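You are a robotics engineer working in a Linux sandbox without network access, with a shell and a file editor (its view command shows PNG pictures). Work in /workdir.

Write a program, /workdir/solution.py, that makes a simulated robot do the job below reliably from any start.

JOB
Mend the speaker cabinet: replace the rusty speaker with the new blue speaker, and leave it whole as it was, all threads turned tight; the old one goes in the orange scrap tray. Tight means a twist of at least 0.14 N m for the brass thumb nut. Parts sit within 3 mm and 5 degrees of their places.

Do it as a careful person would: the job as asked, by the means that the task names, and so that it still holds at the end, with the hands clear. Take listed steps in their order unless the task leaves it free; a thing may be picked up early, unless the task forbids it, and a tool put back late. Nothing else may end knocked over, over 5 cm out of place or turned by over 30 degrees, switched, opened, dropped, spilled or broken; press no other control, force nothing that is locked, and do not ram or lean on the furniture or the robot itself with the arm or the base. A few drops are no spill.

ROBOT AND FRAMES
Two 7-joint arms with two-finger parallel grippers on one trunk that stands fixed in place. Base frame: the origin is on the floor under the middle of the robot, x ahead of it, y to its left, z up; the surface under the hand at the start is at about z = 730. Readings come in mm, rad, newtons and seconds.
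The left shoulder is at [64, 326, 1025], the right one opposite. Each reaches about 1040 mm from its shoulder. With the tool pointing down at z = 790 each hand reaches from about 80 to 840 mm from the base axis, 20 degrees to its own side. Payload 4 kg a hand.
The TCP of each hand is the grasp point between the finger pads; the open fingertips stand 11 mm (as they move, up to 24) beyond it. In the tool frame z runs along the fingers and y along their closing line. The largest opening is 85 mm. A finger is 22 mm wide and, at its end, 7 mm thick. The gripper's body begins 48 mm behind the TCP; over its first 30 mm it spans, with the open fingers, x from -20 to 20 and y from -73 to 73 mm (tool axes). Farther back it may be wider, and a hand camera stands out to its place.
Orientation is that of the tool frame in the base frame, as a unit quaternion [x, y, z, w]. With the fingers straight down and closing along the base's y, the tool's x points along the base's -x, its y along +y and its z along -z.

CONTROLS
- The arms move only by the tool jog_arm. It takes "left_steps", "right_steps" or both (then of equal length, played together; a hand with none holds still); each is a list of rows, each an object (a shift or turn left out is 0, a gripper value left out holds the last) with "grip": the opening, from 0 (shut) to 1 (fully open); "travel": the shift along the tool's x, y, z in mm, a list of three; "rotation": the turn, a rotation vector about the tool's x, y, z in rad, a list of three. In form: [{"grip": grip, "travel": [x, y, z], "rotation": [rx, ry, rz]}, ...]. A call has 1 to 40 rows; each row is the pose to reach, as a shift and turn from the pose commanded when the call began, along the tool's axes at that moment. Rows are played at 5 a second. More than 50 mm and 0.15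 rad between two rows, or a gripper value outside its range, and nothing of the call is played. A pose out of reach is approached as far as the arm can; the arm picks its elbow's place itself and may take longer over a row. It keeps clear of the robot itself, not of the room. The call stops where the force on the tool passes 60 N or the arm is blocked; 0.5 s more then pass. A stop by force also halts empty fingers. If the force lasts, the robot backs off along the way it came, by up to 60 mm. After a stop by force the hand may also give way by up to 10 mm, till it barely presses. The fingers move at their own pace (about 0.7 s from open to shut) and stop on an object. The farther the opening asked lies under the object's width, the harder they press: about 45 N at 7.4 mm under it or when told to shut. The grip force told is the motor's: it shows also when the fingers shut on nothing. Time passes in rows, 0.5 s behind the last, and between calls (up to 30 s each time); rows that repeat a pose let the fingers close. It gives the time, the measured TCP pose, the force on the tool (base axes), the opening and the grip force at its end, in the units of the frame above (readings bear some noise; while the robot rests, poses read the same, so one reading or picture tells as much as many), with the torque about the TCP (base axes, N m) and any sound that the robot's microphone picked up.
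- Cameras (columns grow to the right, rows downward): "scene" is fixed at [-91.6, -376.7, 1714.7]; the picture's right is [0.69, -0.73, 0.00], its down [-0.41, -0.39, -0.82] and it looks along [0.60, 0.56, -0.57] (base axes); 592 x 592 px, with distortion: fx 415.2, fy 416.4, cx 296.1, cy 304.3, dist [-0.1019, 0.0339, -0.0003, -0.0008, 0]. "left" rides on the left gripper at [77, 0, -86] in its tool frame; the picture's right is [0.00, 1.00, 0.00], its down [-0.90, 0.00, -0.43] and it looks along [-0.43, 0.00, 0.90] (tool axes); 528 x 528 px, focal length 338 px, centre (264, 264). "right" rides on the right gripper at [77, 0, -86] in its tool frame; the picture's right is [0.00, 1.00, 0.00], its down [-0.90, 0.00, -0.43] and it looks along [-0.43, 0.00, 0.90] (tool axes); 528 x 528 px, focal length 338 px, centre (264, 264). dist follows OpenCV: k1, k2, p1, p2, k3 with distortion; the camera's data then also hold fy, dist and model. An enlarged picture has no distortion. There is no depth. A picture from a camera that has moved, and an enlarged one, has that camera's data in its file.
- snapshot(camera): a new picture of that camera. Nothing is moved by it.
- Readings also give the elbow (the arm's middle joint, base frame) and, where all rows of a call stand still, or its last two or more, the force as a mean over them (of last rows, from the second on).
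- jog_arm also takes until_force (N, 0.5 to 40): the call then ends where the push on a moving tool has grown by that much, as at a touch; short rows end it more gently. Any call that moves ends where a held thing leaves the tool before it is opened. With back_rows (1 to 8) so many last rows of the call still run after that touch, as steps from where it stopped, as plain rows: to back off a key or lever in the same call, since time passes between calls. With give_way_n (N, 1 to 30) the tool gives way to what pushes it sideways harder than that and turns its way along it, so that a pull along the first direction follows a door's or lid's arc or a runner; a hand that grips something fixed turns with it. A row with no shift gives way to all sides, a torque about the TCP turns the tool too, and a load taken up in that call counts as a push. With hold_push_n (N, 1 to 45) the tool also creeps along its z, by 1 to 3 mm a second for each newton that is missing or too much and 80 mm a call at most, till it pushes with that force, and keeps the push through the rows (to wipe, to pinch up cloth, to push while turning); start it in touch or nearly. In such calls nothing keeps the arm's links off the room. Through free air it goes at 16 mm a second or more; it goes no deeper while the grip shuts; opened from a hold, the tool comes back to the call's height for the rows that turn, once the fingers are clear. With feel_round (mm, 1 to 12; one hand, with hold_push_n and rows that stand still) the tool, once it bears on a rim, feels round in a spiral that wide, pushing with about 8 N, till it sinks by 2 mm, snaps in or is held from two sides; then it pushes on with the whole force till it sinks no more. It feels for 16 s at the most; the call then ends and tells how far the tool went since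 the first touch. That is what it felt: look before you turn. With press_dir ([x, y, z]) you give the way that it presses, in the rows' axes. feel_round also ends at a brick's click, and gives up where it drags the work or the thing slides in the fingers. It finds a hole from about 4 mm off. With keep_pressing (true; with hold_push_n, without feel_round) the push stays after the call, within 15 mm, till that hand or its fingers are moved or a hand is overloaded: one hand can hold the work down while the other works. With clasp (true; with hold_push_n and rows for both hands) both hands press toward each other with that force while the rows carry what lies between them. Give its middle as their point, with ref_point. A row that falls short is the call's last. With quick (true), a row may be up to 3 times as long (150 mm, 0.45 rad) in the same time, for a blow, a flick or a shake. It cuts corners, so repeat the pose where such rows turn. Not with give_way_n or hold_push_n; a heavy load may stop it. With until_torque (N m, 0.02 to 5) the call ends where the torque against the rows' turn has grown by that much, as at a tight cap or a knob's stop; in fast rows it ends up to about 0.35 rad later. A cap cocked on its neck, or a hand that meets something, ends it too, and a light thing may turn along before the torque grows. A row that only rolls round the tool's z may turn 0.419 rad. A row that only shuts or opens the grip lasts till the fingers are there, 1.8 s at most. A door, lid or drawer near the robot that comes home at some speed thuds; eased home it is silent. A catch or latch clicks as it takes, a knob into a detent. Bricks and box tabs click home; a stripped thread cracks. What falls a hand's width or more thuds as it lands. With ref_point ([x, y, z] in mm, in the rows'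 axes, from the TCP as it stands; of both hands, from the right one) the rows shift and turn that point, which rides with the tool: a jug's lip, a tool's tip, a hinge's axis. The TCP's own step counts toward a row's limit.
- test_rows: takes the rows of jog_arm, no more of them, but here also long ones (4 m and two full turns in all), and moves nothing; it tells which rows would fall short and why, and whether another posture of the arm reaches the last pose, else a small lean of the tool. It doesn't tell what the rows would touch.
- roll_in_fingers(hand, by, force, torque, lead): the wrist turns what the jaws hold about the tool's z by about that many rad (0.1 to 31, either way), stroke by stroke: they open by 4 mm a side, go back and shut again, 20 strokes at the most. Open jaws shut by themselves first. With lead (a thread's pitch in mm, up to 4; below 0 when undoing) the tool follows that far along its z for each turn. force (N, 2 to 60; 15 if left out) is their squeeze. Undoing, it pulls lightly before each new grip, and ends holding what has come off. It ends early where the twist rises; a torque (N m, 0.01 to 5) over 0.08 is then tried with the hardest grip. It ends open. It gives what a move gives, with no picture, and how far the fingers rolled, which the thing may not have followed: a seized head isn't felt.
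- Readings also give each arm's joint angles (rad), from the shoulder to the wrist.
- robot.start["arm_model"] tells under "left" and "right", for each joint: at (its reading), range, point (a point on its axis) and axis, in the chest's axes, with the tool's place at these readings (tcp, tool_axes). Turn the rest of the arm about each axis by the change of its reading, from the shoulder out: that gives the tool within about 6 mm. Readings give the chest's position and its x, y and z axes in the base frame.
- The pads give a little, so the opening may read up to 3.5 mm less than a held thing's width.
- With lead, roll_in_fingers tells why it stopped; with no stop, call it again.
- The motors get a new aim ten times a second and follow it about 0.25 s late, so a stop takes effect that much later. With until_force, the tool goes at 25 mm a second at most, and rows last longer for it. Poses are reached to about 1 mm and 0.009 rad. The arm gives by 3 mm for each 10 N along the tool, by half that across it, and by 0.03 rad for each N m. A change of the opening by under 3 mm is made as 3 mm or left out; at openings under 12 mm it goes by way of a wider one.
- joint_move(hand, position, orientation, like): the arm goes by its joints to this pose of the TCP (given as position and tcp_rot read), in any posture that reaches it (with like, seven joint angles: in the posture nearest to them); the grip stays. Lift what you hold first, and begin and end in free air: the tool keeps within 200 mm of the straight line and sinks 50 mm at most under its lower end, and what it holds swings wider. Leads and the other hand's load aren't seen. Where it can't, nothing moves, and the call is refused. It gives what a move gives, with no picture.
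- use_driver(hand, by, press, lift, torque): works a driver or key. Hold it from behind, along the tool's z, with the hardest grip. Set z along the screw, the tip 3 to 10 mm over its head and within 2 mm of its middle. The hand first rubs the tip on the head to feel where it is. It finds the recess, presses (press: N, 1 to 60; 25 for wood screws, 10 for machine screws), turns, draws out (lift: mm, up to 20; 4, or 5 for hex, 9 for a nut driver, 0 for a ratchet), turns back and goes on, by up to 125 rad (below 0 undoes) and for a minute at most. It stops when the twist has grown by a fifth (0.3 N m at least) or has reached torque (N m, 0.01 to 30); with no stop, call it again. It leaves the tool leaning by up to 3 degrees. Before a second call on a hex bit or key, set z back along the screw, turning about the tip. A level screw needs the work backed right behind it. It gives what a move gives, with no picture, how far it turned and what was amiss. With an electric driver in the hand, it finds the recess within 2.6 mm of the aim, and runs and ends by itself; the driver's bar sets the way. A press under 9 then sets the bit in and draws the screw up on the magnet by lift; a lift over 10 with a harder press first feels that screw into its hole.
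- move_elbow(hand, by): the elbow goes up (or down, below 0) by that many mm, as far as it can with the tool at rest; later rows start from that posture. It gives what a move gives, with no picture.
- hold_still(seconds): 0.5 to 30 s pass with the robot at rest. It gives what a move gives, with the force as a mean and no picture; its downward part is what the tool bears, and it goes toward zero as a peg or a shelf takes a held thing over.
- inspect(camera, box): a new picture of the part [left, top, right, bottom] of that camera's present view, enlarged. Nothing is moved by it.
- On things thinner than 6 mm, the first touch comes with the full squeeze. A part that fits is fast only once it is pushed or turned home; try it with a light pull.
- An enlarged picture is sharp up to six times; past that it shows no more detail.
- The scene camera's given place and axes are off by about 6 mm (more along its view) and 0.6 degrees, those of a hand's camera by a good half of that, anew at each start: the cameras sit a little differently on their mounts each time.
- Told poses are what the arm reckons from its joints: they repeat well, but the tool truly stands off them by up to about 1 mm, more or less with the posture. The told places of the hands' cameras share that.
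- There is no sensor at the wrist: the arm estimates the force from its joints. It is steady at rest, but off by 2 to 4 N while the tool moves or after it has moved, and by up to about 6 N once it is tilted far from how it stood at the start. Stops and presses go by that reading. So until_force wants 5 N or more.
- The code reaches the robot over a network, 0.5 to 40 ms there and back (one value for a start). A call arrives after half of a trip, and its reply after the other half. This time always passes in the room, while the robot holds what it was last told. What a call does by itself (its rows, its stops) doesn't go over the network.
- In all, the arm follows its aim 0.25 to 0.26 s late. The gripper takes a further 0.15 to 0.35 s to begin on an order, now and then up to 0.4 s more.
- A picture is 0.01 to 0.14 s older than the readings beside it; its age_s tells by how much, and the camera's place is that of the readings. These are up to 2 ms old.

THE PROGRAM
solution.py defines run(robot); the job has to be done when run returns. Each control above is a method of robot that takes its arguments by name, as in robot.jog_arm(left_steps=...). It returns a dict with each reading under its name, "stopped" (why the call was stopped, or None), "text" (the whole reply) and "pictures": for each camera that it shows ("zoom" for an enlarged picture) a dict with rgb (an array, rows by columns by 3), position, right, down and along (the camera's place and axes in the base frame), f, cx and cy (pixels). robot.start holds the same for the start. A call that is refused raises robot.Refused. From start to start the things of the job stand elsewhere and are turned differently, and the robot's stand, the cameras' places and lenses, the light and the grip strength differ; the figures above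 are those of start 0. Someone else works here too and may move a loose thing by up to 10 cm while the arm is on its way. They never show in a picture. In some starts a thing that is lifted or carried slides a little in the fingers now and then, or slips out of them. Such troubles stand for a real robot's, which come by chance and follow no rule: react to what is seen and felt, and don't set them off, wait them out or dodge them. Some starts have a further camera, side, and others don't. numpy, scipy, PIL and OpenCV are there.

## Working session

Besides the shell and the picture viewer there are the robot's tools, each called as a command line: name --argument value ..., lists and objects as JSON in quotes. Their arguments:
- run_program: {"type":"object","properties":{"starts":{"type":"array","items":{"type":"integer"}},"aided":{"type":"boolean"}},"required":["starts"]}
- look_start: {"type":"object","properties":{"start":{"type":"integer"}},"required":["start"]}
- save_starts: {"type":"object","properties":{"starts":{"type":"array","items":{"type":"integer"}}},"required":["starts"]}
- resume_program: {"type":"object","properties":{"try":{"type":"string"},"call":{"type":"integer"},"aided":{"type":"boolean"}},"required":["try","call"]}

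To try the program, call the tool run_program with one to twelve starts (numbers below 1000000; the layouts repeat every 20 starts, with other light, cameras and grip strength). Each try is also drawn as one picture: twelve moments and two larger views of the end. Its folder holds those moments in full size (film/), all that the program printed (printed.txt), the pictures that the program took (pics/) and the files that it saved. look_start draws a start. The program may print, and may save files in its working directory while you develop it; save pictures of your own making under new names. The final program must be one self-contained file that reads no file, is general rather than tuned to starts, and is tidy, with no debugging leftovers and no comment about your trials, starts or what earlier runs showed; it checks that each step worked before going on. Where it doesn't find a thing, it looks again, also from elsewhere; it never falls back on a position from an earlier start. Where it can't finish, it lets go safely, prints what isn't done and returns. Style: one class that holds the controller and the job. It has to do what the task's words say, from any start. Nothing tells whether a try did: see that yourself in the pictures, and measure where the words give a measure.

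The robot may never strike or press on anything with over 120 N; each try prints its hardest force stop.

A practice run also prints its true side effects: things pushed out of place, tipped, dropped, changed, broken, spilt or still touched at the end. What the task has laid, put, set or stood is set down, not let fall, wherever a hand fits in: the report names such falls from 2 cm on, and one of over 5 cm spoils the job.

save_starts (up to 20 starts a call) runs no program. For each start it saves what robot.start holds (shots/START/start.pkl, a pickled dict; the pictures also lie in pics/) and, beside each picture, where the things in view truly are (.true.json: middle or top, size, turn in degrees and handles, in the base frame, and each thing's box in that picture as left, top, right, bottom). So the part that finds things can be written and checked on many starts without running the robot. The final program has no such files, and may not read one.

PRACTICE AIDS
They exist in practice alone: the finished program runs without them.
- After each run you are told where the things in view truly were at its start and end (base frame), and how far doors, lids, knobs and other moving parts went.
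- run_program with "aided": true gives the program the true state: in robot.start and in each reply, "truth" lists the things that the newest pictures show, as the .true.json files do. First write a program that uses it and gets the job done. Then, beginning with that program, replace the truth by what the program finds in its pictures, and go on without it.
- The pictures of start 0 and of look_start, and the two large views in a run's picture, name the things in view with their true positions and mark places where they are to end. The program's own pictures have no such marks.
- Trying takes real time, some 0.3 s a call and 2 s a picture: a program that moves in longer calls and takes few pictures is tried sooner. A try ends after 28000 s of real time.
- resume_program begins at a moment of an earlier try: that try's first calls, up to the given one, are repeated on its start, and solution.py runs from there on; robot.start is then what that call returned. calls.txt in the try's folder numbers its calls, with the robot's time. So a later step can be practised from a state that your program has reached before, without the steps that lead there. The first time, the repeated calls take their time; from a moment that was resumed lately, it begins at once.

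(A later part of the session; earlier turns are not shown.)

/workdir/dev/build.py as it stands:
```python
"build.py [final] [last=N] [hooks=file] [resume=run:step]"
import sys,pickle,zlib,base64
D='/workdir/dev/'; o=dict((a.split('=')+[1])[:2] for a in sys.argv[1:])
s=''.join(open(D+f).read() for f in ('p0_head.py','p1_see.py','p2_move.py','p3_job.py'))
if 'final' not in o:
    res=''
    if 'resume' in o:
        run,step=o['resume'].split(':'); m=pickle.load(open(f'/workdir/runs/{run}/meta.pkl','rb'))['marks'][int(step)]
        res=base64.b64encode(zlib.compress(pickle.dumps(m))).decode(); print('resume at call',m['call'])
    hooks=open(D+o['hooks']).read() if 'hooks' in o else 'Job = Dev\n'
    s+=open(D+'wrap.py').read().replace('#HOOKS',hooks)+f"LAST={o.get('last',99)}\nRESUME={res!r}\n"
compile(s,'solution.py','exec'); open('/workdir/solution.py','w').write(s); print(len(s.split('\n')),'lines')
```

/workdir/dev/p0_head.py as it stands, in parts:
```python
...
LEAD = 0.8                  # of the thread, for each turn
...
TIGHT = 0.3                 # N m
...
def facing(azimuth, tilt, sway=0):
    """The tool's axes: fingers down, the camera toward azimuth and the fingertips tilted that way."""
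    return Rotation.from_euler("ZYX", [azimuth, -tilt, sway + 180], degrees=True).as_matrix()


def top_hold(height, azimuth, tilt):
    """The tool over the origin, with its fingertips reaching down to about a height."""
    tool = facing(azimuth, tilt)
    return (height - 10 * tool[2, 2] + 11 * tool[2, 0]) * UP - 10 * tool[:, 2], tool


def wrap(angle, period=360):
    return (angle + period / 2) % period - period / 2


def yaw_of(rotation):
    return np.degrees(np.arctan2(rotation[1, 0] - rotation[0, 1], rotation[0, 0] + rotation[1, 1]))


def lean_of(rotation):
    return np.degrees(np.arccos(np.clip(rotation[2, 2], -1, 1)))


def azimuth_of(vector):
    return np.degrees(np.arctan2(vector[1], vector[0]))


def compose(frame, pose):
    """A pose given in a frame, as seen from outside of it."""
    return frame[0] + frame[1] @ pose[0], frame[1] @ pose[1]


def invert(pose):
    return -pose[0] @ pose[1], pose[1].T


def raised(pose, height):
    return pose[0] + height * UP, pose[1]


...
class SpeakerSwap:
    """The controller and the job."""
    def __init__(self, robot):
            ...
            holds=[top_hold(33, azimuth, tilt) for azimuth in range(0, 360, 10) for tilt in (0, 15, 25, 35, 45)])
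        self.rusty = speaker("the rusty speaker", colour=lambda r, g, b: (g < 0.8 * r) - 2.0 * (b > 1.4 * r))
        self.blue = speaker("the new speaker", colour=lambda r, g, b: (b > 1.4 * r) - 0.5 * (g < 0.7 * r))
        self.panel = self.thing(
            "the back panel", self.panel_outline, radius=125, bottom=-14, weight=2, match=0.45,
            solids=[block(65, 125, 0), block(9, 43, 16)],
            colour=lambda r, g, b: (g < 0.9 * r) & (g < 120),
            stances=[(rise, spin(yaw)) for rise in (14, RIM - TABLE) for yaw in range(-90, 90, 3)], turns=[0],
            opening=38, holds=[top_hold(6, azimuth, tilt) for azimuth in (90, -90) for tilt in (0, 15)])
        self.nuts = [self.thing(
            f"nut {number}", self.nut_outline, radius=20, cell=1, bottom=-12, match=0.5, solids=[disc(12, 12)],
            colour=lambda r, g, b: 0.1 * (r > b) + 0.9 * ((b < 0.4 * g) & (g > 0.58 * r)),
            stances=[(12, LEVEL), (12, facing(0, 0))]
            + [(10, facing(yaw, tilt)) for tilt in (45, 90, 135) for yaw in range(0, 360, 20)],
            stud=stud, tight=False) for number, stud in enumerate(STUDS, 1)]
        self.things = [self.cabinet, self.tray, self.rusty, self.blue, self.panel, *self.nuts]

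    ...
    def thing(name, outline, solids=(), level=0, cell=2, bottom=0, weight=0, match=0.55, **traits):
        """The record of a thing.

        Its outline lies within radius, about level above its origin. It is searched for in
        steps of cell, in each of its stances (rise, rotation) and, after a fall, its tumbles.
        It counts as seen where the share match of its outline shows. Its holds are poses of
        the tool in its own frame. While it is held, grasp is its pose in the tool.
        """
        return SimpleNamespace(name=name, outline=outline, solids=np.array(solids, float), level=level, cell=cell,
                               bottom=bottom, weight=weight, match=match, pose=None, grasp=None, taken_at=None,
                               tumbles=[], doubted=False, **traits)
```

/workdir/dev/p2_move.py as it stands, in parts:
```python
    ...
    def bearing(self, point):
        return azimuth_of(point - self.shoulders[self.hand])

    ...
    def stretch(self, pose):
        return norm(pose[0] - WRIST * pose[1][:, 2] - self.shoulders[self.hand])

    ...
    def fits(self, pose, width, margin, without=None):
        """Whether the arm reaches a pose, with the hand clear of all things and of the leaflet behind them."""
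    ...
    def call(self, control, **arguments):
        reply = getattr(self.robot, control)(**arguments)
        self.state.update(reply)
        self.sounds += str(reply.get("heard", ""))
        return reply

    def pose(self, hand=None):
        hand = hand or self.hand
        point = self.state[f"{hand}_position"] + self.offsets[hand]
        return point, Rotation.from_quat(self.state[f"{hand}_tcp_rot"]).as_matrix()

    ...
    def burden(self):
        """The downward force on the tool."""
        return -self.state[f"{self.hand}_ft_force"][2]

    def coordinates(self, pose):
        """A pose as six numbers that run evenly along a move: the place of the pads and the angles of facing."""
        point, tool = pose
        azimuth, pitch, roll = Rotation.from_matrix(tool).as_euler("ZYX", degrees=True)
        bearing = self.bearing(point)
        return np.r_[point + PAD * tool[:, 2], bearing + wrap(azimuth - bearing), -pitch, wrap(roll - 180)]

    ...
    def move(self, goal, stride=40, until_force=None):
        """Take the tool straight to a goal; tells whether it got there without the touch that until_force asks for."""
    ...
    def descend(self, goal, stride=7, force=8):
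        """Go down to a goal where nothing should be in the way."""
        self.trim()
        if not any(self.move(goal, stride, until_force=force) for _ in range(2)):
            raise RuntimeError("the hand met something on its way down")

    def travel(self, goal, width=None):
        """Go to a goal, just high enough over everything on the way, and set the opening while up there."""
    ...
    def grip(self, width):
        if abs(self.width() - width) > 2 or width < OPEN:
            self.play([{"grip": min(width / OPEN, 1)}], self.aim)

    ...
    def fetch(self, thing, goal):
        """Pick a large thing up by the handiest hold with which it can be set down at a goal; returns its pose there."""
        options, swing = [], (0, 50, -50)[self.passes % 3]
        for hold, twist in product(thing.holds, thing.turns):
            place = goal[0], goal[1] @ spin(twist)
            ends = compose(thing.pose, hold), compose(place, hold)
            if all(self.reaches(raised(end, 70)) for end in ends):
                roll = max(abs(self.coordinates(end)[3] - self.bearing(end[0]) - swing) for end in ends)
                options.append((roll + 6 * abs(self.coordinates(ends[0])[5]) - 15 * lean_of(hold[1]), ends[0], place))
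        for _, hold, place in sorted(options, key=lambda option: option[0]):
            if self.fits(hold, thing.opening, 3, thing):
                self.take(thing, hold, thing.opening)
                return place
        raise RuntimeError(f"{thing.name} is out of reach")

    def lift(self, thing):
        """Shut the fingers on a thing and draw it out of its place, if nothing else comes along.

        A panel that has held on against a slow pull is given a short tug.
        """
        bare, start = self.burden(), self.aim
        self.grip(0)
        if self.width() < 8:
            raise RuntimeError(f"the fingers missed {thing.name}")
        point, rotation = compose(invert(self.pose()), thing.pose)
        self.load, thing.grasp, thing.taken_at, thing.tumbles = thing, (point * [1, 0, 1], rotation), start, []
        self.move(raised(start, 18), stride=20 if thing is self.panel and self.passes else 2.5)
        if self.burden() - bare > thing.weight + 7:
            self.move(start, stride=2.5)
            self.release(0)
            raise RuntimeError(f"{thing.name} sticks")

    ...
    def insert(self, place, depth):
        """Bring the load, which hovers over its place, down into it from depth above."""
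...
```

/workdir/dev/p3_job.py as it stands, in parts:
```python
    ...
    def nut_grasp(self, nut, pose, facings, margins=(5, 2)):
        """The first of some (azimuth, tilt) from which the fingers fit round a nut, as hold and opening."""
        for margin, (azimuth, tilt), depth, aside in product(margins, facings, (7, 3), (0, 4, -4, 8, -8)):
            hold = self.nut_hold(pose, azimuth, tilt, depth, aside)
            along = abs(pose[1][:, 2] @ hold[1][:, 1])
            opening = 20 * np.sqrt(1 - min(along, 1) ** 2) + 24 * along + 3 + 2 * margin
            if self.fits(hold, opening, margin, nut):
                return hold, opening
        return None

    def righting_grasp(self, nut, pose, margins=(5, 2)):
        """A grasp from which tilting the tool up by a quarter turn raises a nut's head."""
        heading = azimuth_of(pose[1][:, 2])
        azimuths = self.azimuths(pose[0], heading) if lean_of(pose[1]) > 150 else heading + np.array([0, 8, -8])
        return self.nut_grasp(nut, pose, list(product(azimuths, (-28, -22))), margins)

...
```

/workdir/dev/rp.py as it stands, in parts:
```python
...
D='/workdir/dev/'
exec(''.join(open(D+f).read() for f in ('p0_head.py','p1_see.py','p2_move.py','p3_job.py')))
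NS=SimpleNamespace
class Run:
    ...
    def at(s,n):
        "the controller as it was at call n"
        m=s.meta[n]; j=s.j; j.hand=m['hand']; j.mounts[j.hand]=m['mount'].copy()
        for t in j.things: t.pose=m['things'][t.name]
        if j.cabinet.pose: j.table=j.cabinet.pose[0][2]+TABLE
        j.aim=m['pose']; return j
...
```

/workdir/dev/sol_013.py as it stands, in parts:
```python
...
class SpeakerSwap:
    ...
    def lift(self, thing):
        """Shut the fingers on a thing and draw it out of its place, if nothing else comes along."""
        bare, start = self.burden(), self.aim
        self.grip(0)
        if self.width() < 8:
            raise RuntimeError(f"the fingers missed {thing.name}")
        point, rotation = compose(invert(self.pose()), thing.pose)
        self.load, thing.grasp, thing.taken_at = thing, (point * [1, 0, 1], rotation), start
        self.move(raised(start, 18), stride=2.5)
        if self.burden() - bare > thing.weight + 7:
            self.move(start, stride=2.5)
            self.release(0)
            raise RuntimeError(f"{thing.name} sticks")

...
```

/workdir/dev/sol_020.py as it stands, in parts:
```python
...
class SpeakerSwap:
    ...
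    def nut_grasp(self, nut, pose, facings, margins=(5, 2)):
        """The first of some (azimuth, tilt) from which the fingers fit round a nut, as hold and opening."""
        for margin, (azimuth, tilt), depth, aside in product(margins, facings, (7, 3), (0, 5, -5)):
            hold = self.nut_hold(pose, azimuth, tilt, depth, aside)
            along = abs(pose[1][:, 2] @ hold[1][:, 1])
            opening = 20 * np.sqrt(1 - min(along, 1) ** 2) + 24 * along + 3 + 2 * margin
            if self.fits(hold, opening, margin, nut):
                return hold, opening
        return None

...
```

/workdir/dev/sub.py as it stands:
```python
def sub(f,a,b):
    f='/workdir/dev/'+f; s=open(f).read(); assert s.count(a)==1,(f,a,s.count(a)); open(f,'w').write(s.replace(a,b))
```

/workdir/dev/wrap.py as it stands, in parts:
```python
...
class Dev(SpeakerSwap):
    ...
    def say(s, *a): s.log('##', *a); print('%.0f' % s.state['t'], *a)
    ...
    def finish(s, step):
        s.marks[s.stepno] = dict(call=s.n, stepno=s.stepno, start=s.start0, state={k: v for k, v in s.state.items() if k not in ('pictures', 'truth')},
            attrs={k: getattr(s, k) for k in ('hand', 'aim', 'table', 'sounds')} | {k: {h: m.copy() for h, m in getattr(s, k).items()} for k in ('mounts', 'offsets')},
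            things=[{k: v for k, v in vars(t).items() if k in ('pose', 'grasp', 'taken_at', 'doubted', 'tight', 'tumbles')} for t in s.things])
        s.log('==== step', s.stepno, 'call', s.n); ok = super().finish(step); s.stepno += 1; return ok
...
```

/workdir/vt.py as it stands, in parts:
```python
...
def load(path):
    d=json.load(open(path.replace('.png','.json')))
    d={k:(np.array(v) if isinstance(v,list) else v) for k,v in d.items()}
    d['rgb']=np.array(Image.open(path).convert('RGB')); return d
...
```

```bash
cd /workdir/runs; for d in 018_start254 019_start274 017_start234 023_start234 021_start214 013_start14; do grep -B2 -m1 "heard: pop" $d/log.txt | cut -c1-150 | sed "s/^/$d/"; done; python3 - <<'E'
import pickle
m=pickle.load(open('/workdir/runs/023_start254/meta.pkl','rb'))['marks'][0]['start']
print({k:v for k,v in m['arm_model']['left'].items()})
E
cat > /workdir/solution.py <<'E'
import numpy as np
from scipy.spatial.transform import Rotation
def run(robot):
    def show(tag,o):
        print(tag,o['t'],o['left_position'],'F',o['left_ft_force'],'T',o['left_torque'],'w',o['left_grip_width'],o['stopped'],o.get('heard',''))
        return 'pop' in str(o.get('heard',''))
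    show('0',robot.start)
    show('18',robot.jog_arm(left_steps=[{'travel':[0,0,-2.25*k]} for k in range(1,9)]))
    show('hold',robot.hold_still(seconds=3))
    show('30',robot.jog_arm(left_steps=[{'travel':[0,0,-12]}]*3))
    for k in range(12):
        o=robot.jog_arm(left_steps=[{'travel':[0,0,2.5]}]*3)
        if show(30-2.5*(k+1),o): break
E
```

```text
018_start254  87  137.8 l jog_ 5 [680.   39.  843.3] [89.7  0.1  0.2] F [0.2 0.6 0.2] T 0.20 w 38.0 q [ 0.3  0.7  1.4 -1.9] {'until_force': 8} 
018_start254  88  139.1 l jog_ 1 [680.4  39.  843.3] [90.2  0.1  0.1] F [1.5 0.2 0.7] T 0.17 w 18.0 q [ 0.3  0.7  1.4 -1.9]  
018_start254  89  141.2 l jog_ 8 [679.6  38.9 861. ] [90.2  0.1  0.2] F [-0.4  0.2 -2.3] T -0.01 w 18.0 q [ 0.3  0.6  1.4 -1.9]  ['heard: pop']
019_start274  86  130.3 l jog_ 6 [681.1  40.7 842.3] [-90.3   0.   -0.2] F [ 0.6  0.2 -1.1] T 0.13 w 38.0 q [-0.1  0.6  1.4  1.1] {'until_force': 8} 
019_start274  87  131.6 l jog_ 1 [681.1  40.9 842.4] [-90.3   0.4   0.2] F [-1.  -0.5 -0.7] T 0.17 w 18.0 q [-0.1  0.7  1.4  1.1]  
019_start274  88  133.7 l jog_ 8 [681.2  40.9 861.1] [-90.2  -0.    0.3] F [ 0.5  0.9 -3.9] T -0.03 w 18.0 q [-0.1  0.6  1.4  1.1]  ['heard: pop']
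017_start234  40   67.7 l jog_ 6 [681.   39.7 843.2] [90.1  0.2 -0. ] F [-0.3 -1.9 -1.5] T 0.08 w 38.0 q [ 0.3  0.7  1.4 -1.9] {'until_force': 8} 
017_start234  41   69.0 l jog_ 1 [681.   39.7 843.4] [90.1  0.2 -0. ] F [-1.  -1.5 -0.9] T 0.11 w 17.9 q [ 0.3  0.7  1.4 -1.9]  
017_start234  42   71.2 l jog_ 8 [681.9  39.7 861.7] [90.1  0.2 -0. ] F [-0.5 -2.1 -2.9] T -0.08 w 17.9 q [ 0.3  0.6  1.4 -1.9]  ['heard: pop']
023_start234  86  127.9 l jog_ 5 [680.8  39.1 842.7] [-89.8  -0.2  -0.1] F [-0.8 -0.4 -0.9] T 0.14 w 38.0 q [-0.1  0.6  1.4  1.1] {'until_force': 8} 
023_start234  87  129.2 l jog_ 1 [680.8  39.2 842.5] [-89.8   0.3   0.2] F [-1.  -0.2 -1. ] T -0.02 w 17.9 q [-0.1  0.7  1.4  1.1]  
023_start234  88  131.4 l jog_ 8 [681.1  38.7 861.4] [-89.8   0.2   0.1] F [ 0.5 -1.7 -2.4] T -0.15 w 17.9 q [-0.1  0.6  1.4  1.1]  ['heard: pop']
021_start214  39   65.2 l jog_ 6 [681.1  40.4 842.7] [-89.9  -0.2  -0.3] F [ 0.6 -0.2 -1.4] T 0.29 w 37.9 q [-0.1  0.6  1.4  1.1] {'until_force': 8} 
021_start214  40   66.6 l jog_ 1 [681.3  40.5 842.6] [-89.9  -0.2  -0.2] F [ 1.5 -0.5 -1.4] T 0.21 w 18.1 q [-0.1  0.6  1.4  1.1]  
021_start214  41   68.7 l jog_ 8 [681.   40.4 860.6] [-89.9  -0.2  -0.2] F [ 0.2  1.3 -1.8] T 0.10 w 18.1 q [-0.1  0.6  1.4  1.1]  ['heard: pop']
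013_start14  87  129.0 l jog_ 6 [681.2  40.2 843.8] [90.2  0.1  0.1] F [ 0.7  2.2 -0.7] w 38.1 q [ 0.3  0.7  1.4 -1.9] {'until_force': 8} 
013_start14  88  130.3 l jog_ 1 [681.2  40.3 844.1] [90.2  0.1 -0.1] F [1.2 1.5 0.2] w 18.0 q [ 0.3  0.7  1.4 -1.9]  
013_start14  89  132.4 l jog_ 8 [680.8  40.1 861.9] [90.2  0.1  0.1] F [ 1.7  1.6 -3.4] w 18.0 q [ 0.3  0.6  1.4 -1.9]  ['heard: pop']
{'at': [-0.07226, 0.27035, -0.64455, 1.45944, 0.16057, 1.4673, 2.57017], 'range': [[-3.05433, 3.05433], [-2.19911, 2.19911], [-3.05433, 3.05433], [0.03491, 2.53073], [-3.05433, 3.05433], [-2.04204, 2.04204], [-3.05433, 3.05433]], 'point': [[60.0, 330.0, -128.4], [59.6, 335.4, 0.0], [115.2, 345.8, 202.7], [167.9, 344.5, 406.5], [338.9, 227.0, 385.6], [427.4, 169.8, 374.5], [427.0, 169.6, 207.0]], 'axis': [[0.0, 0.0, -1.0], [-0.0722, 0.9974, 0.0], [0.2664, 0.0193, 0.9637], [0.5198, 0.8391, -0.1605], [0.8363, -0.5381, -0.1051], [0.541, 0.841, -0.0015], [-0.0023, -0.0003, -1.0]], 'slides': [False, False, False, False, False, False, False], 'tcp': [426.6, 169.6, 65.0], 'tool_axes': [[-1.0, 0.0001, 0.0023], [0.0001, 1.0, -0.0003], [-0.0023, -0.0003, -1.0]]}
```

resume_program --try "023_start254" --call 87

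```text
start 254: the program ran to its end; ended at 150 s after 15 calls; force stops 0; side effects: cab back is still touched; picture: runs/025_start254/film.png
truly, at the start (base frame, mm): new blue speaker middle [736.0, -200.0, 766.0], turned -90.0 degrees; brass thumb nut middle [632.0, 89.0, 774.0], turned -90.0 degrees; brass thumb nut middle [632.0, -9.0, 774.0], turned -90.0 degrees; brown back panel middle [681.0, 40.0, 818.0], turned -90.0 degrees; rusty speaker middle [681.0, 40.0, 782.0], turned -90.0 degrees; cab scrap top [568.0, -270.0, 746.0], turned -90.0 degrees; orange scrap tray middle [568.0, -270.0, 756.0], turned -90.0 degrees; cream speaker cabinet middle [670.0, 40.0, 779.0], turned -90.0 degrees; speaker cabinet work board middle [646.0, 40.0, 744.0], turned -90.0 degrees
truly, at the end (base frame, mm): new blue speaker middle [736.0, -200.0, 766.0], turned -90.0 degrees; brown back panel middle [682.0, 40.0, 822.0], turned -90.0 degrees; rusty speaker middle [680.0, 40.0, 782.0], turned -90.0 degrees; cab scrap top [568.0, -270.0, 746.0], turned -90.0 degrees; cream speaker cabinet middle [670.0, 40.0, 779.0], turned -90.0 degrees; speaker cabinet work board middle [646.0, 40.0, 744.0], turned -90.0 degrees; speaker cabinet leaflet middle [960.0, 33.0, 863.0], turned -90.0 degrees; black power plug middle [840.0, -230.0, 736.0], turned 0.0 degrees; orange scrap tray middle [568.0, -270.0, 756.0], turned -90.0 degrees; purple jack plug middle [840.0, 322.0, 736.0], turned -180.0 degrees; black power plug middle [882.0, -230.0, 736.0], turned 0.0 degrees; black power lead middle [861.0, -342.0, 733.0]; purple patch lead middle [861.0, 430.0, 733.0]
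0 129.5 [680.3, 39.1, 842.5] F [0.4, 0.4, 0.9] T [0.05, -0.25, -0.06] w 18.0 None 
18 131.7 [679.5, 39.4, 860.3] F [1.3, 1.0, -1.0] T [0.12, 0.07, 0.04] w 18.0 None pop
hold 135.2 [679.6, 39.4, 860.2] F [1.0, 1.1, -1.1] T [0.12, 0.03, 0.06] w 18.0 None 
30 136.3 [679.6, 39.5, 872.7] F [-0.7, 1.3, -1.5] T [0.04, -0.2, 0.07] w 18.0 None 
27.5 137.5 [679.8, 39.5, 870.3] F [0.1, 0.7, -1.9] T [0.12, -0.09, 0.21] w 18.0 None 
25.0 138.6 [679.7, 39.5, 867.8] F [-0.3, 0.0, -1.8] T [0.18, -0.14, 0.26] w 18.0 None 
22.5 139.8 [679.8, 39.4, 865.4] F [1.7, -0.1, -1.2] T [0.22, 0.09, 0.28] w 18.0 None 
20.0 140.9 [680.0, 39.3, 862.9] F [0.6, 1.1, -2.6] T [0.05, -0.02, 0.21] w 18.0 None 
17.5 142.0 [680.2, 39.3, 859.9] F [0.5, 1.1, -2.0] T [0.12, -0.04, 0.23] w 18.0 None 
15.0 143.2 [680.2, 39.3, 857.3] F [0.5, -0.1, -1.1] T [0.32, -0.03, 0.26] w 18.0 None 
12.5 144.3 [680.4, 39.2, 855.0] F [0.6, 0.3, -1.3] T [0.23, -0.07, 0.25] w 18.0 None 
10.0 145.4 [680.5, 39.2, 852.4] F [0.3, 0.1, -1.0] T [0.27, -0.1, 0.28] w 18.0 None 
7.5 146.6 [680.6, 39.1, 849.6] F [0.7, 1.3, -3.0] T [0.06, -0.04, 0.25] w 18.0 None 
5.0 147.7 [680.8, 39.1, 848.0] F [1.2, 1.4, -2.3] T [0.0, 0.03, 0.27] w 18.0 None 
2.5 148.8 [681.2, 38.9, 847.5] F [-0.4, 1.8, 1.6] T [-0.08, -0.22, 0.25] w 18.0 None 
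0.0 150.0 [680.9, 38.8, 846.5] F [-1.6, 0.0, 5.3] T [0.2, -0.52, 0.14] w 18.0 None
```

```bash
cd /workdir/dev; cat > h_pull.py <<'E'
class Job(Dev):
    def steps(s):
        b = SpeakerSwap.steps(s); return [b[0], b[2], ('b', s.pull)]
    def pull(s):
        for az, tilt, elbow in ((-90, 0, 0), (90, 0, 0), (-90, 15, 0), (-90, 30, 0), (-90, 45, 0), (90, -15, 0), (90, -30, 0), (-25, 15, 0), (-25, 30, 0), (-90, 0, -60)):
            hold = compose(s.rusty.pose, top_hold(36, az, tilt))
            if not s.fits(hold, 72, 2, s.rusty): print(az, tilt, 'no fit'); continue
            s.travel(raised(hold, 35), 72)
            if elbow: s.call('move_elbow', hand='left', by=elbow)
            s.descend(hold); s.grip(0); s.call('hold_still', seconds=0.5); bare = np.array(s.state['left_ft_force']); z = s.pose()[0][2]; out = []
            for h in (3, 6, 9, 12, 16):
                s.move(raised(hold, h)); f = np.array(s.state['left_ft_force']) - bare
                out.append('%.0f/%.0f(%.0f)' % (-f[2], norm(f[:2]), s.pose()[0][2] - z))
            print(az, tilt, elbow, 'stretch %.0f' % s.stretch(hold), *out, np.array(s.state['left_joint angles']))
            s.move(hold, stride=3); s.grip(72); s.move(raised(hold, 40))
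        raise Stop
E
python3 build.py hooks=h_pull.py
```

```text
1292 lines
```

run_program --starts '[234,221]'

```text
start 234: the program ran to its end; ended at 265 s after 190 calls; force stops 0; side effects: none; picture: runs/026_start234/film.png
truly, at the start (base frame, mm): new blue speaker middle [736.0, -200.0, 766.0], turned -90.0 degrees; brass thumb nut middle [632.0, 89.0, 774.0], turned -90.0 degrees; brass thumb nut middle [632.0, -9.0, 774.0], turned -90.0 degrees; brown back panel middle [681.0, 40.0, 818.0], turned -90.0 degrees; rusty speaker middle [681.0, 40.0, 782.0], turned -90.0 degrees; cab scrap top [568.0, -270.0, 746.0], turned -90.0 degrees; orange scrap tray middle [568.0, -270.0, 756.0], turned -90.0 degrees; cream speaker cabinet middle [670.0, 40.0, 779.0], turned -90.0 degrees; speaker cabinet work board middle [646.0, 40.0, 744.0], turned -90.0 degrees
truly, at the end (base frame, mm): new blue speaker middle [736.0, -200.0, 766.0], turned -90.0 degrees; brass thumb nut middle [632.0, 89.0, 774.0], turned -90.0 degrees; brass thumb nut middle [730.0, 88.0, 774.0], turned -90.0 degrees; brass thumb nut middle [632.0, -9.0, 774.0], turned -90.0 degrees; brass thumb nut middle [730.0, -10.0, 774.0], turned -90.0 degrees; brown back panel middle [556.0, 330.0, 757.0], turned -90.0 degrees; rusty speaker middle [681.0, 39.0, 782.0], turned -90.0 degrees; cab scrap top [568.0, -270.0, 746.0], turned -90.0 degrees; cream speaker cabinet middle [670.0, 40.0, 779.0], turned -90.0 degrees; speaker cabinet work board middle [646.0, 40.0, 744.0], turned -90.0 degrees; speaker cabinet leaflet middle [960.0, 33.0, 863.0], turned -90.0 degrees; black power plug middle [840.0, -230.0, 736.0], turned 0.0 degrees; orange scrap tray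 middle [568.0, -270.0, 756.0], turned -90.0 degrees; purple jack plug middle [840.0, 322.0, 736.0], turned -180.0 degrees; black power plug middle [882.0, -230.0, 736.0], turned 0.0 degrees; purple jack plug middle [882.0, 322.0, 736.0], turned 180.0 degrees
-90 0 0 stretch 693 5/0(0) 6/2(0) 11/2(0) 14/3(0) 16/7(0) [ 0.4  1.1 -0.2  0.7  0.2  1.3  1.1]
90 0 0 stretch 693 3/2(0) 8/0(0) 12/5(0) 13/5(0) 16/7(0) [ 0.5  1.1  0.3  0.7 -0.3  1.4 -1.9]
-90 15 0 stretch 661 4/3(0) 9/3(0) 10/2(1) 16/1(1) 13/3(1) [ 0.2  1.1 -0.4  0.9  0.2  1.1  1.1]
-90 30 0 stretch 638 3/1(0) 11/4(0) 12/2(0) 14/4(1) 15/6(1) [-0.   1.1 -0.6  1.   0.   0.9  1.3]
-90 45 0 stretch 625 4/1(0) 8/3(0) 16/4(1) 20/5(5) 19/4(12) [-0.2  1.2 -0.8  1.1 -0.1  0.9  1.5]
90 -15 0 stretch 660 3/1(0) 8/2(0) 10/6(1) 15/5(1) 16/12(1) [ 0.5  1.1  0.5  0.9 -0.7  1.2 -1.6]
90 -30 0 stretch 637 3/2(0) 8/1(0) 18/1(1) 16/2(1) 20/7(1) [ 0.3  1.1  0.3  1.1 -0.9  1.1 -1.3]
-25 15 0 stretch 610 5/1(0) 12/1(0) 16/2(0) 14/4(0) 17/5(0) [ 0.6  0.9  0.3  1.2 -0.3  0.8  0.2]
-25 30 0 stretch 529 2/0(0) 11/1(1) 17/2(1) 18/2(1) 18/3(1) [ 0.5  0.8  0.1  1.5 -0.3  0.3  0.3]
-90 0 -60 stretch 693 4/0(0) 10/3(0) 9/6(0) 13/2(1) 15/7(1) [ 0.2  1.3 -1.1  0.7  1.   1.5  0.8]
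t 265.1

start 221: the program ran to its end; ended at 267 s after 193 calls; force stops 0; side effects: none; picture: runs/026_start221/film.png
truly, at the start (base frame, mm): new blue speaker middle [813.0, -154.0, 766.0], turned -92.0 degrees; brass thumb nut middle [632.0, 189.0, 774.0], turned -90.0 degrees; brass thumb nut middle [632.0, 91.0, 774.0], turned -90.0 degrees; brown back panel middle [681.0, 140.0, 818.0], turned -90.0 degrees; rusty speaker middle [681.0, 140.0, 782.0], turned -90.0 degrees; cab scrap top [568.0, -170.0, 746.0], turned -90.0 degrees; orange scrap tray middle [568.0, -170.0, 756.0], turned -90.0 degrees; cream speaker cabinet middle [670.0, 140.0, 779.0], turned -90.0 degrees; speaker cabinet work board middle [646.0, 140.0, 744.0], turned -90.0 degrees
truly, at the end (base frame, mm): new blue speaker middle [813.0, -154.0, 766.0], turned -92.0 degrees; brass thumb nut middle [632.0, 189.0, 774.0], turned -90.0 degrees; brass thumb nut middle [632.0, 91.0, 774.0], turned -90.0 degrees; brown back panel middle [556.0, 430.0, 757.0], turned -90.0 degrees; rusty speaker middle [681.0, 140.0, 782.0], turned -90.0 degrees; cab scrap top [568.0, -170.0, 746.0], turned -90.0 degrees; cream speaker cabinet middle [670.0, 140.0, 779.0], turned -90.0 degrees; speaker cabinet work board middle [646.0, 140.0, 744.0], turned -90.0 degrees; speaker cabinet leaflet middle [929.0, 136.0, 863.0], turned -91.0 degrees; orange scrap tray middle [568.0, -170.0, 756.0], turned -90.0 degrees; purple jack plug middle [840.0, 422.0, 736.0], turned -180.0 degrees; purple jack plug middle [882.0, 422.0, 736.0], turned 180.0 degrees; black power lead middle [861.0, -242.0, 733.0]; purple patch lead middle [861.0, 530.0, 733.0]
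-90 0 0 stretch 656 1/2(0) 10/4(0) 18/1(0) 16/1(0) 16/3(0) [ 0.2  1.  -0.3  0.9  0.3  1.2  1.1]
90 0 0 stretch 656 4/0(0) 9/1(0) 17/2(0) 20/2(0) 22/5(0) [ 0.4  1.   0.4  1.  -0.3  1.2 -1.7]
-90 15 0 stretch 636 6/1(0) 12/3(0) 17/1(0) 20/2(0) 20/4(0) [-0.   1.  -0.5  1.1  0.2  1.1  1.2]
-90 30 0 stretch 624 4/1(0) 12/2(0) 21/1(1) 22/1(3) 24/2(9) [-0.2  1.1 -0.7  1.1  0.1  1.   1.4]
-90 45 0 stretch 621 0/2(0) 10/2(0) 17/2(1) 21/2(5) 20/1(15) [-0.4  1.2 -0.8  1.1 -0.   1.   1.6]
90 -15 0 stretch 635 6/2(0) 13/0(1) 16/1(1) 19/4(1) 19/5(1) [ 0.4  1.   0.5  1.1 -0.7  1.2 -1.4]
90 -30 0 stretch 623 4/2(0) 11/2(0) 14/0(0) 16/2(0) 20/4(0) [ 0.2  1.   0.3  1.1 -0.9  1.2 -1.2]
-25 15 0 stretch 574 4/4(0) 10/3(0) 15/4(0) 17/5(0) 17/6(1) [ 0.3  0.8  0.1  1.4 -0.2  0.7  0.3]
-25 30 0 stretch 494 2/1(0) 12/2(0) 16/3(1) 19/1(2) 20/1(6) [ 0.3  0.8  0.   1.7 -0.5  0.2  0.6]
-90 0 -60 stretch 656 6/1(0) 10/4(0) 17/1(0) 16/4(0) 20/6(0) [-0.   1.2 -0.9  0.9  0.9  1.4  0.9]
t 266.7
```

```bash
cd /workdir/dev; cat > /tmp/e.py <<'E'
import sys; sys.path.insert(0,'/workdir/dev')
from sub import sub
sub('p0_head.py','''for azimuth in (90, -90) for tilt in (0, 15)])''','''for azimuth in (90, -90) for tilt in (0, 15, 30, 45)])''')
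sub('p0_head.py','''tumbles=[], doubted=False, **traits)''','''tumbles=[], doubted=False, stuck=False, **traits)''')
sub('p2_move.py','''        """Pick a large thing up by the handiest hold with which it can be set down at a goal; returns its pose there."""
''','''        """Pick a large thing up by a hold with which it can be set down at a goal; returns its pose there.

        An upright hold is best, unless the thing has stuck: the arm pulls harder where it is less stretched.
        """
''')
sub('p2_move.py','''                options.append((roll + 6 * abs(self.coordinates(ends[0])[5]) - 15 * lean_of(hold[1]), ends[0], place))
''','''                strain = 3 * self.stretch(ends[0]) if thing.stuck else -15 * lean_of(hold[1])
                options.append((roll + strain + 6 * abs(self.coordinates(ends[0])[5]), ends[0], place))
''')
sub('p2_move.py','''        """Shut the fingers on a thing and draw it out of its place, if nothing else comes along.

        A panel that has held on against a slow pull is given a short tug.
        """
''','''        """Shut the fingers on a thing and draw it out of its place, if nothing else comes along."""
''')
sub('p2_move.py','''        self.move(raised(start, 18), stride=20 if thing is self.panel and self.passes else 2.5)
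        if self.burden() - bare > thing.weight + 7:
''','''        self.move(raised(start, 18), stride=2.5)
        thing.stuck = self.burden() - bare > thing.weight + 7
        if thing.stuck:
''')
sub('p3_job.py','''(7, 3), (0, 4, -4, 8, -8)):''','''(7, 3), (0, 5, -5)):''')
sub('wrap.py',"""'doubted', 'tight',""","""'doubted', 'stuck', 'tight',""")
E
python3 /tmp/e.py; grep -n "stuck\|(0, 5, -5)" p?_*.py
cat > t22.py <<'E'
from rp import *
def grasp(j,nut):
    point,rotation=nut.pose; lean,heading=lean_of(rotation),azimuth_of(rotation[:,2])
    first = heading if 30 < lean < 150 else j.bearing(point)
    az = sorted(yaw_of(j.cabinet.pose[1]) + np.arange(0, 360, 10), key=lambda a: abs(wrap(a - first, 90)))
    t=time.time(); g=j.nut_grasp(nut,nut.pose,[(a,t_) for t_ in (0,15,-15,28,-28,40) for a in az])
    return g and (j.coordinates(g[0])[3:5].round(),round(g[1])),round(time.time()-t,1)
r=Run('021_start216'); j=r.at(246); print('216',grasp(j,j.nuts[0]))
r=Run('023_start225'); j=r.at(616); nut=j.nuts[0]
g=j.righting_grasp(nut,nut.pose); print('225 righting: nut in tool',compose(invert(g[0]),nut.pose)[0],j.coordinates(g[0])[3:5])
m=r.meta[616]; print('    before',compose(invert((np.array([688.4,575,771.6]),facing(131,-28))),nut.pose)[0])
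E
python3 t22.py
cat > h_stuck.py <<'E'
class Job(Dev):
    def steps(s):
        b = SpeakerSwap.steps(s); s.panel.stuck = True
        return [b[0], b[2], b[14], ('s', s.again), b[2], b[14]]
    def again(s):
        s.panel.stuck = True; return True
    def lift(s, thing):
        was = thing.stuck; super().lift(thing); s.say('lifted, stuck', was, s.coordinates(s.aim)[3:].round(), s.sounds[-12:])
E
python3 build.py hooks=h_stuck.py
```

```text
p0_head.py:202:                               tumbles=[], doubted=False, stuck=False, **traits)
p2_move.py:228:        An upright hold is best, unless the thing has stuck: the arm pulls harder where it is less stretched.
p2_move.py:236:                strain = 3 * self.stretch(ends[0]) if thing.stuck else -15 * lean_of(hold[1])
p2_move.py:253:        thing.stuck = self.burden() - bare > thing.weight + 7
p2_move.py:254:        if thing.stuck:
p3_job.py:14:        for margin, (azimuth, tilt), depth, aside in product(margins, facings, (7, 3), (0, 5, -5)):
216 ((array([-90.,  15.]), 44), 0.2)
225 righting: nut in tool [-1.42  0.   17.86] [131.23 -28.  ]
    before [ 7.   0.2 15. ]
1286 lines
```

run_program --starts '[254,227,221,225]'

```text
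start 254: the program ran to its end; ended at 236 s after 148 calls; force stops 0; side effects: none; picture: runs/027_start254/film.png
truly, at the start (base frame, mm): new blue speaker middle [736.0, -200.0, 766.0], turned -90.0 degrees; brass thumb nut middle [632.0, 89.0, 774.0], turned -90.0 degrees; brass thumb nut middle [632.0, -9.0, 774.0], turned -90.0 degrees; brown back panel middle [681.0, 40.0, 818.0], turned -90.0 degrees; rusty speaker middle [681.0, 40.0, 782.0], turned -90.0 degrees; cab scrap top [568.0, -270.0, 746.0], turned -90.0 degrees; orange scrap tray middle [568.0, -270.0, 756.0], turned -90.0 degrees; cream speaker cabinet middle [670.0, 40.0, 779.0], turned -90.0 degrees; speaker cabinet work board middle [646.0, 40.0, 744.0], turned -90.0 degrees
truly, at the end (base frame, mm): new blue speaker middle [736.0, -200.0, 766.0], turned -90.0 degrees; brass thumb nut middle [632.0, 89.0, 774.0], turned -90.0 degrees; brass thumb nut middle [631.0, -9.0, 774.0], turned -90.0 degrees; brown back panel middle [680.0, 40.0, 818.0], turned -90.0 degrees; rusty speaker middle [680.0, 40.0, 782.0], turned -90.0 degrees; cab scrap top [568.0, -270.0, 746.0], turned -90.0 degrees; cream speaker cabinet middle [670.0, 40.0, 779.0], turned -90.0 degrees; speaker cabinet work board middle [646.0, 40.0, 744.0], turned -90.0 degrees; purple jack plug middle [840.0, 322.0, 736.0], turned -180.0 degrees
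70 lifted, stuck True [-90.  45.  -0.] pop
112 lifted, stuck False [-90.   0.  -0.] pop
160 lifted, stuck True [-90.  45.  -0.] snappop
206 lifted, stuck False [-90.  -0.  -0.] snappop
The cabinet is mended.
t 236.4

start 227: the program ran to its end; ended at 226 s after 146 calls; force stops 0; side effects: none; picture: runs/027_start227/film.png
truly, at the start (base frame, mm): new blue speaker middle [760.0, -193.0, 766.0], turned 170.0 degrees; brass thumb nut middle [632.0, 139.0, 774.0], turned -90.0 degrees; brass thumb nut middle [632.0, 41.0, 774.0], turned -90.0 degrees; brown back panel middle [681.0, 90.0, 818.0], turned -90.0 degrees; rusty speaker middle [681.0, 90.0, 782.0], turned -90.0 degrees; cab scrap top [568.0, -220.0, 746.0], turned -90.0 degrees; orange scrap tray middle [568.0, -220.0, 756.0], turned -90.0 degrees; cream speaker cabinet middle [670.0, 90.0, 779.0], turned -90.0 degrees; speaker cabinet work board middle [646.0, 90.0, 744.0], turned -90.0 degrees
truly, at the end (base frame, mm): new blue speaker middle [760.0, -193.0, 766.0], turned 170.0 degrees; brass thumb nut middle [632.0, 139.0, 774.0], turned -90.0 degrees; brass thumb nut middle [631.0, 41.0, 774.0], turned -90.0 degrees; brown back panel middle [681.0, 90.0, 818.0], turned -90.0 degrees; rusty speaker middle [681.0, 90.0, 782.0], turned -90.0 degrees; cab scrap top [568.0, -220.0, 746.0], turned -90.0 degrees; cream speaker cabinet middle [670.0, 90.0, 779.0], turned -90.0 degrees; speaker cabinet work board middle [646.0, 90.0, 744.0], turned -90.0 degrees; purple jack plug middle [840.0, 372.0, 736.0], turned -180.0 degrees
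67 lifted, stuck True [-90.  45.  -0.] pop
112 lifted, stuck False [-90.  -0.  -0.] pop
156 lifted, stuck True [-90.  45.  -0.] snappop
198 lifted, stuck False [-90.  -0.  -0.] snappop
The cabinet is mended.
t 226.4

start 221: the program ran to its end; ended at 221 s after 148 calls; force stops 0; side effects: none; picture: runs/027_start221/film.png
truly, at the start (base frame, mm): new blue speaker middle [813.0, -154.0, 766.0], turned -92.0 degrees; brass thumb nut middle [632.0, 189.0, 774.0], turned -90.0 degrees; brass thumb nut middle [632.0, 91.0, 774.0], turned -90.0 degrees; brown back panel middle [681.0, 140.0, 818.0], turned -90.0 degrees; rusty speaker middle [681.0, 140.0, 782.0], turned -90.0 degrees; cab scrap top [568.0, -170.0, 746.0], turned -90.0 degrees; orange scrap tray middle [568.0, -170.0, 756.0], turned -90.0 degrees; cream speaker cabinet middle [670.0, 140.0, 779.0], turned -90.0 degrees; speaker cabinet work board middle [646.0, 140.0, 744.0], turned -90.0 degrees
truly, at the end (base frame, mm): new blue speaker middle [813.0, -154.0, 766.0], turned -92.0 degrees; brass thumb nut middle [632.0, 189.0, 774.0], turned -90.0 degrees; brass thumb nut middle [632.0, 91.0, 774.0], turned -90.0 degrees; brown back panel middle [681.0, 140.0, 818.0], turned -90.0 degrees; rusty speaker middle [681.0, 140.0, 782.0], turned -90.0 degrees; cab scrap top [568.0, -170.0, 746.0], turned -90.0 degrees; cream speaker cabinet middle [670.0, 140.0, 779.0], turned -90.0 degrees; speaker cabinet work board middle [646.0, 140.0, 744.0], turned -90.0 degrees; speaker cabinet leaflet middle [929.0, 136.0, 863.0], turned -91.0 degrees
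66 lifted, stuck True [-90.  45.  -0.] pop
108 lifted, stuck False [-90.   0.  -0.] pop
152 lifted, stuck True [-90.  45.  -0.] snappop
192 lifted, stuck False [-90.   0.  -0.] snappop
The cabinet is mended.
t 221.0

start 225: the program ran to its end; ended at 236 s after 151 calls; force stops 0; side effects: none; picture: runs/027_start225/film.png
truly, at the start (base frame, mm): new blue speaker middle [737.0, 25.0, 766.0], turned 99.0 degrees; brass thumb nut middle [632.0, 289.0, 774.0], turned -90.0 degrees; brass thumb nut middle [632.0, 191.0, 774.0], turned -90.0 degrees; brown back panel middle [681.0, 240.0, 818.0], turned -90.0 degrees; rusty speaker middle [681.0, 240.0, 782.0], turned -90.0 degrees; cab scrap top [568.0, -70.0, 746.0], turned -90.0 degrees; orange scrap tray middle [568.0, -70.0, 756.0], turned -90.0 degrees; cream speaker cabinet middle [670.0, 240.0, 779.0], turned -90.0 degrees; speaker cabinet work board middle [646.0, 240.0, 744.0], turned -90.0 degrees
truly, at the end (base frame, mm): new blue speaker middle [737.0, 25.0, 766.0], turned 99.0 degrees; brass thumb nut middle [632.0, 289.0, 774.0], turned -90.0 degrees; brass thumb nut middle [632.0, 191.0, 774.0], turned -90.0 degrees; brown back panel middle [681.0, 240.0, 818.0], turned -90.0 degrees; rusty speaker middle [681.0, 240.0, 782.0], turned -90.0 degrees; cab scrap top [568.0, -70.0, 746.0], turned -90.0 degrees; cream speaker cabinet middle [670.0, 240.0, 779.0], turned -90.0 degrees; speaker cabinet work board middle [646.0, 240.0, 744.0], turned -90.0 degrees; orange scrap tray middle [568.0, -70.0, 756.0], turned -90.0 degrees
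68 lifted, stuck True [-90.  30.  -0.] pop
115 lifted, stuck False [90. -0.  0.] pop
162 lifted, stuck True [-89.  30.  -0.] snappop
208 lifted, stuck False [91. -0.  0.] snappop
The cabinet is mended.
t 236.1
```

```bash
cd /workdir/dev; awk 'length>120{print FILENAME":"FNR": "length": "$0}' p0_head.py p1_see.py p2_move.py p3_job.py; python3 -m pyflakes --version 2>&1 | head -1
```

```text
p3_job.py:158: 122:             reply = self.call("roll_in_fingers", hand=self.hand, by=0.5 if tilt else 6, force=20, torque=TIGHT, lead=LEAD)
python3.13: No module named pyflakes
```

```bash
cd /workdir/dev; cat > /tmp/e.py <<'E'
import sys; sys.path.insert(0,'/workdir/dev')
from sub import sub
sub('p3_job.py','''            reply = self.call("roll_in_fingers", hand=self.hand, by=0.5 if tilt else 6, force=20, torque=TIGHT, lead=LEAD)
''','''            angle = 0.5 if tilt else 6
            reply = self.call("roll_in_fingers", hand=self.hand, by=angle, force=20, torque=TIGHT, lead=LEAD)
''')
E
python3 /tmp/e.py; python3 build.py
```

```text
1280 lines
```

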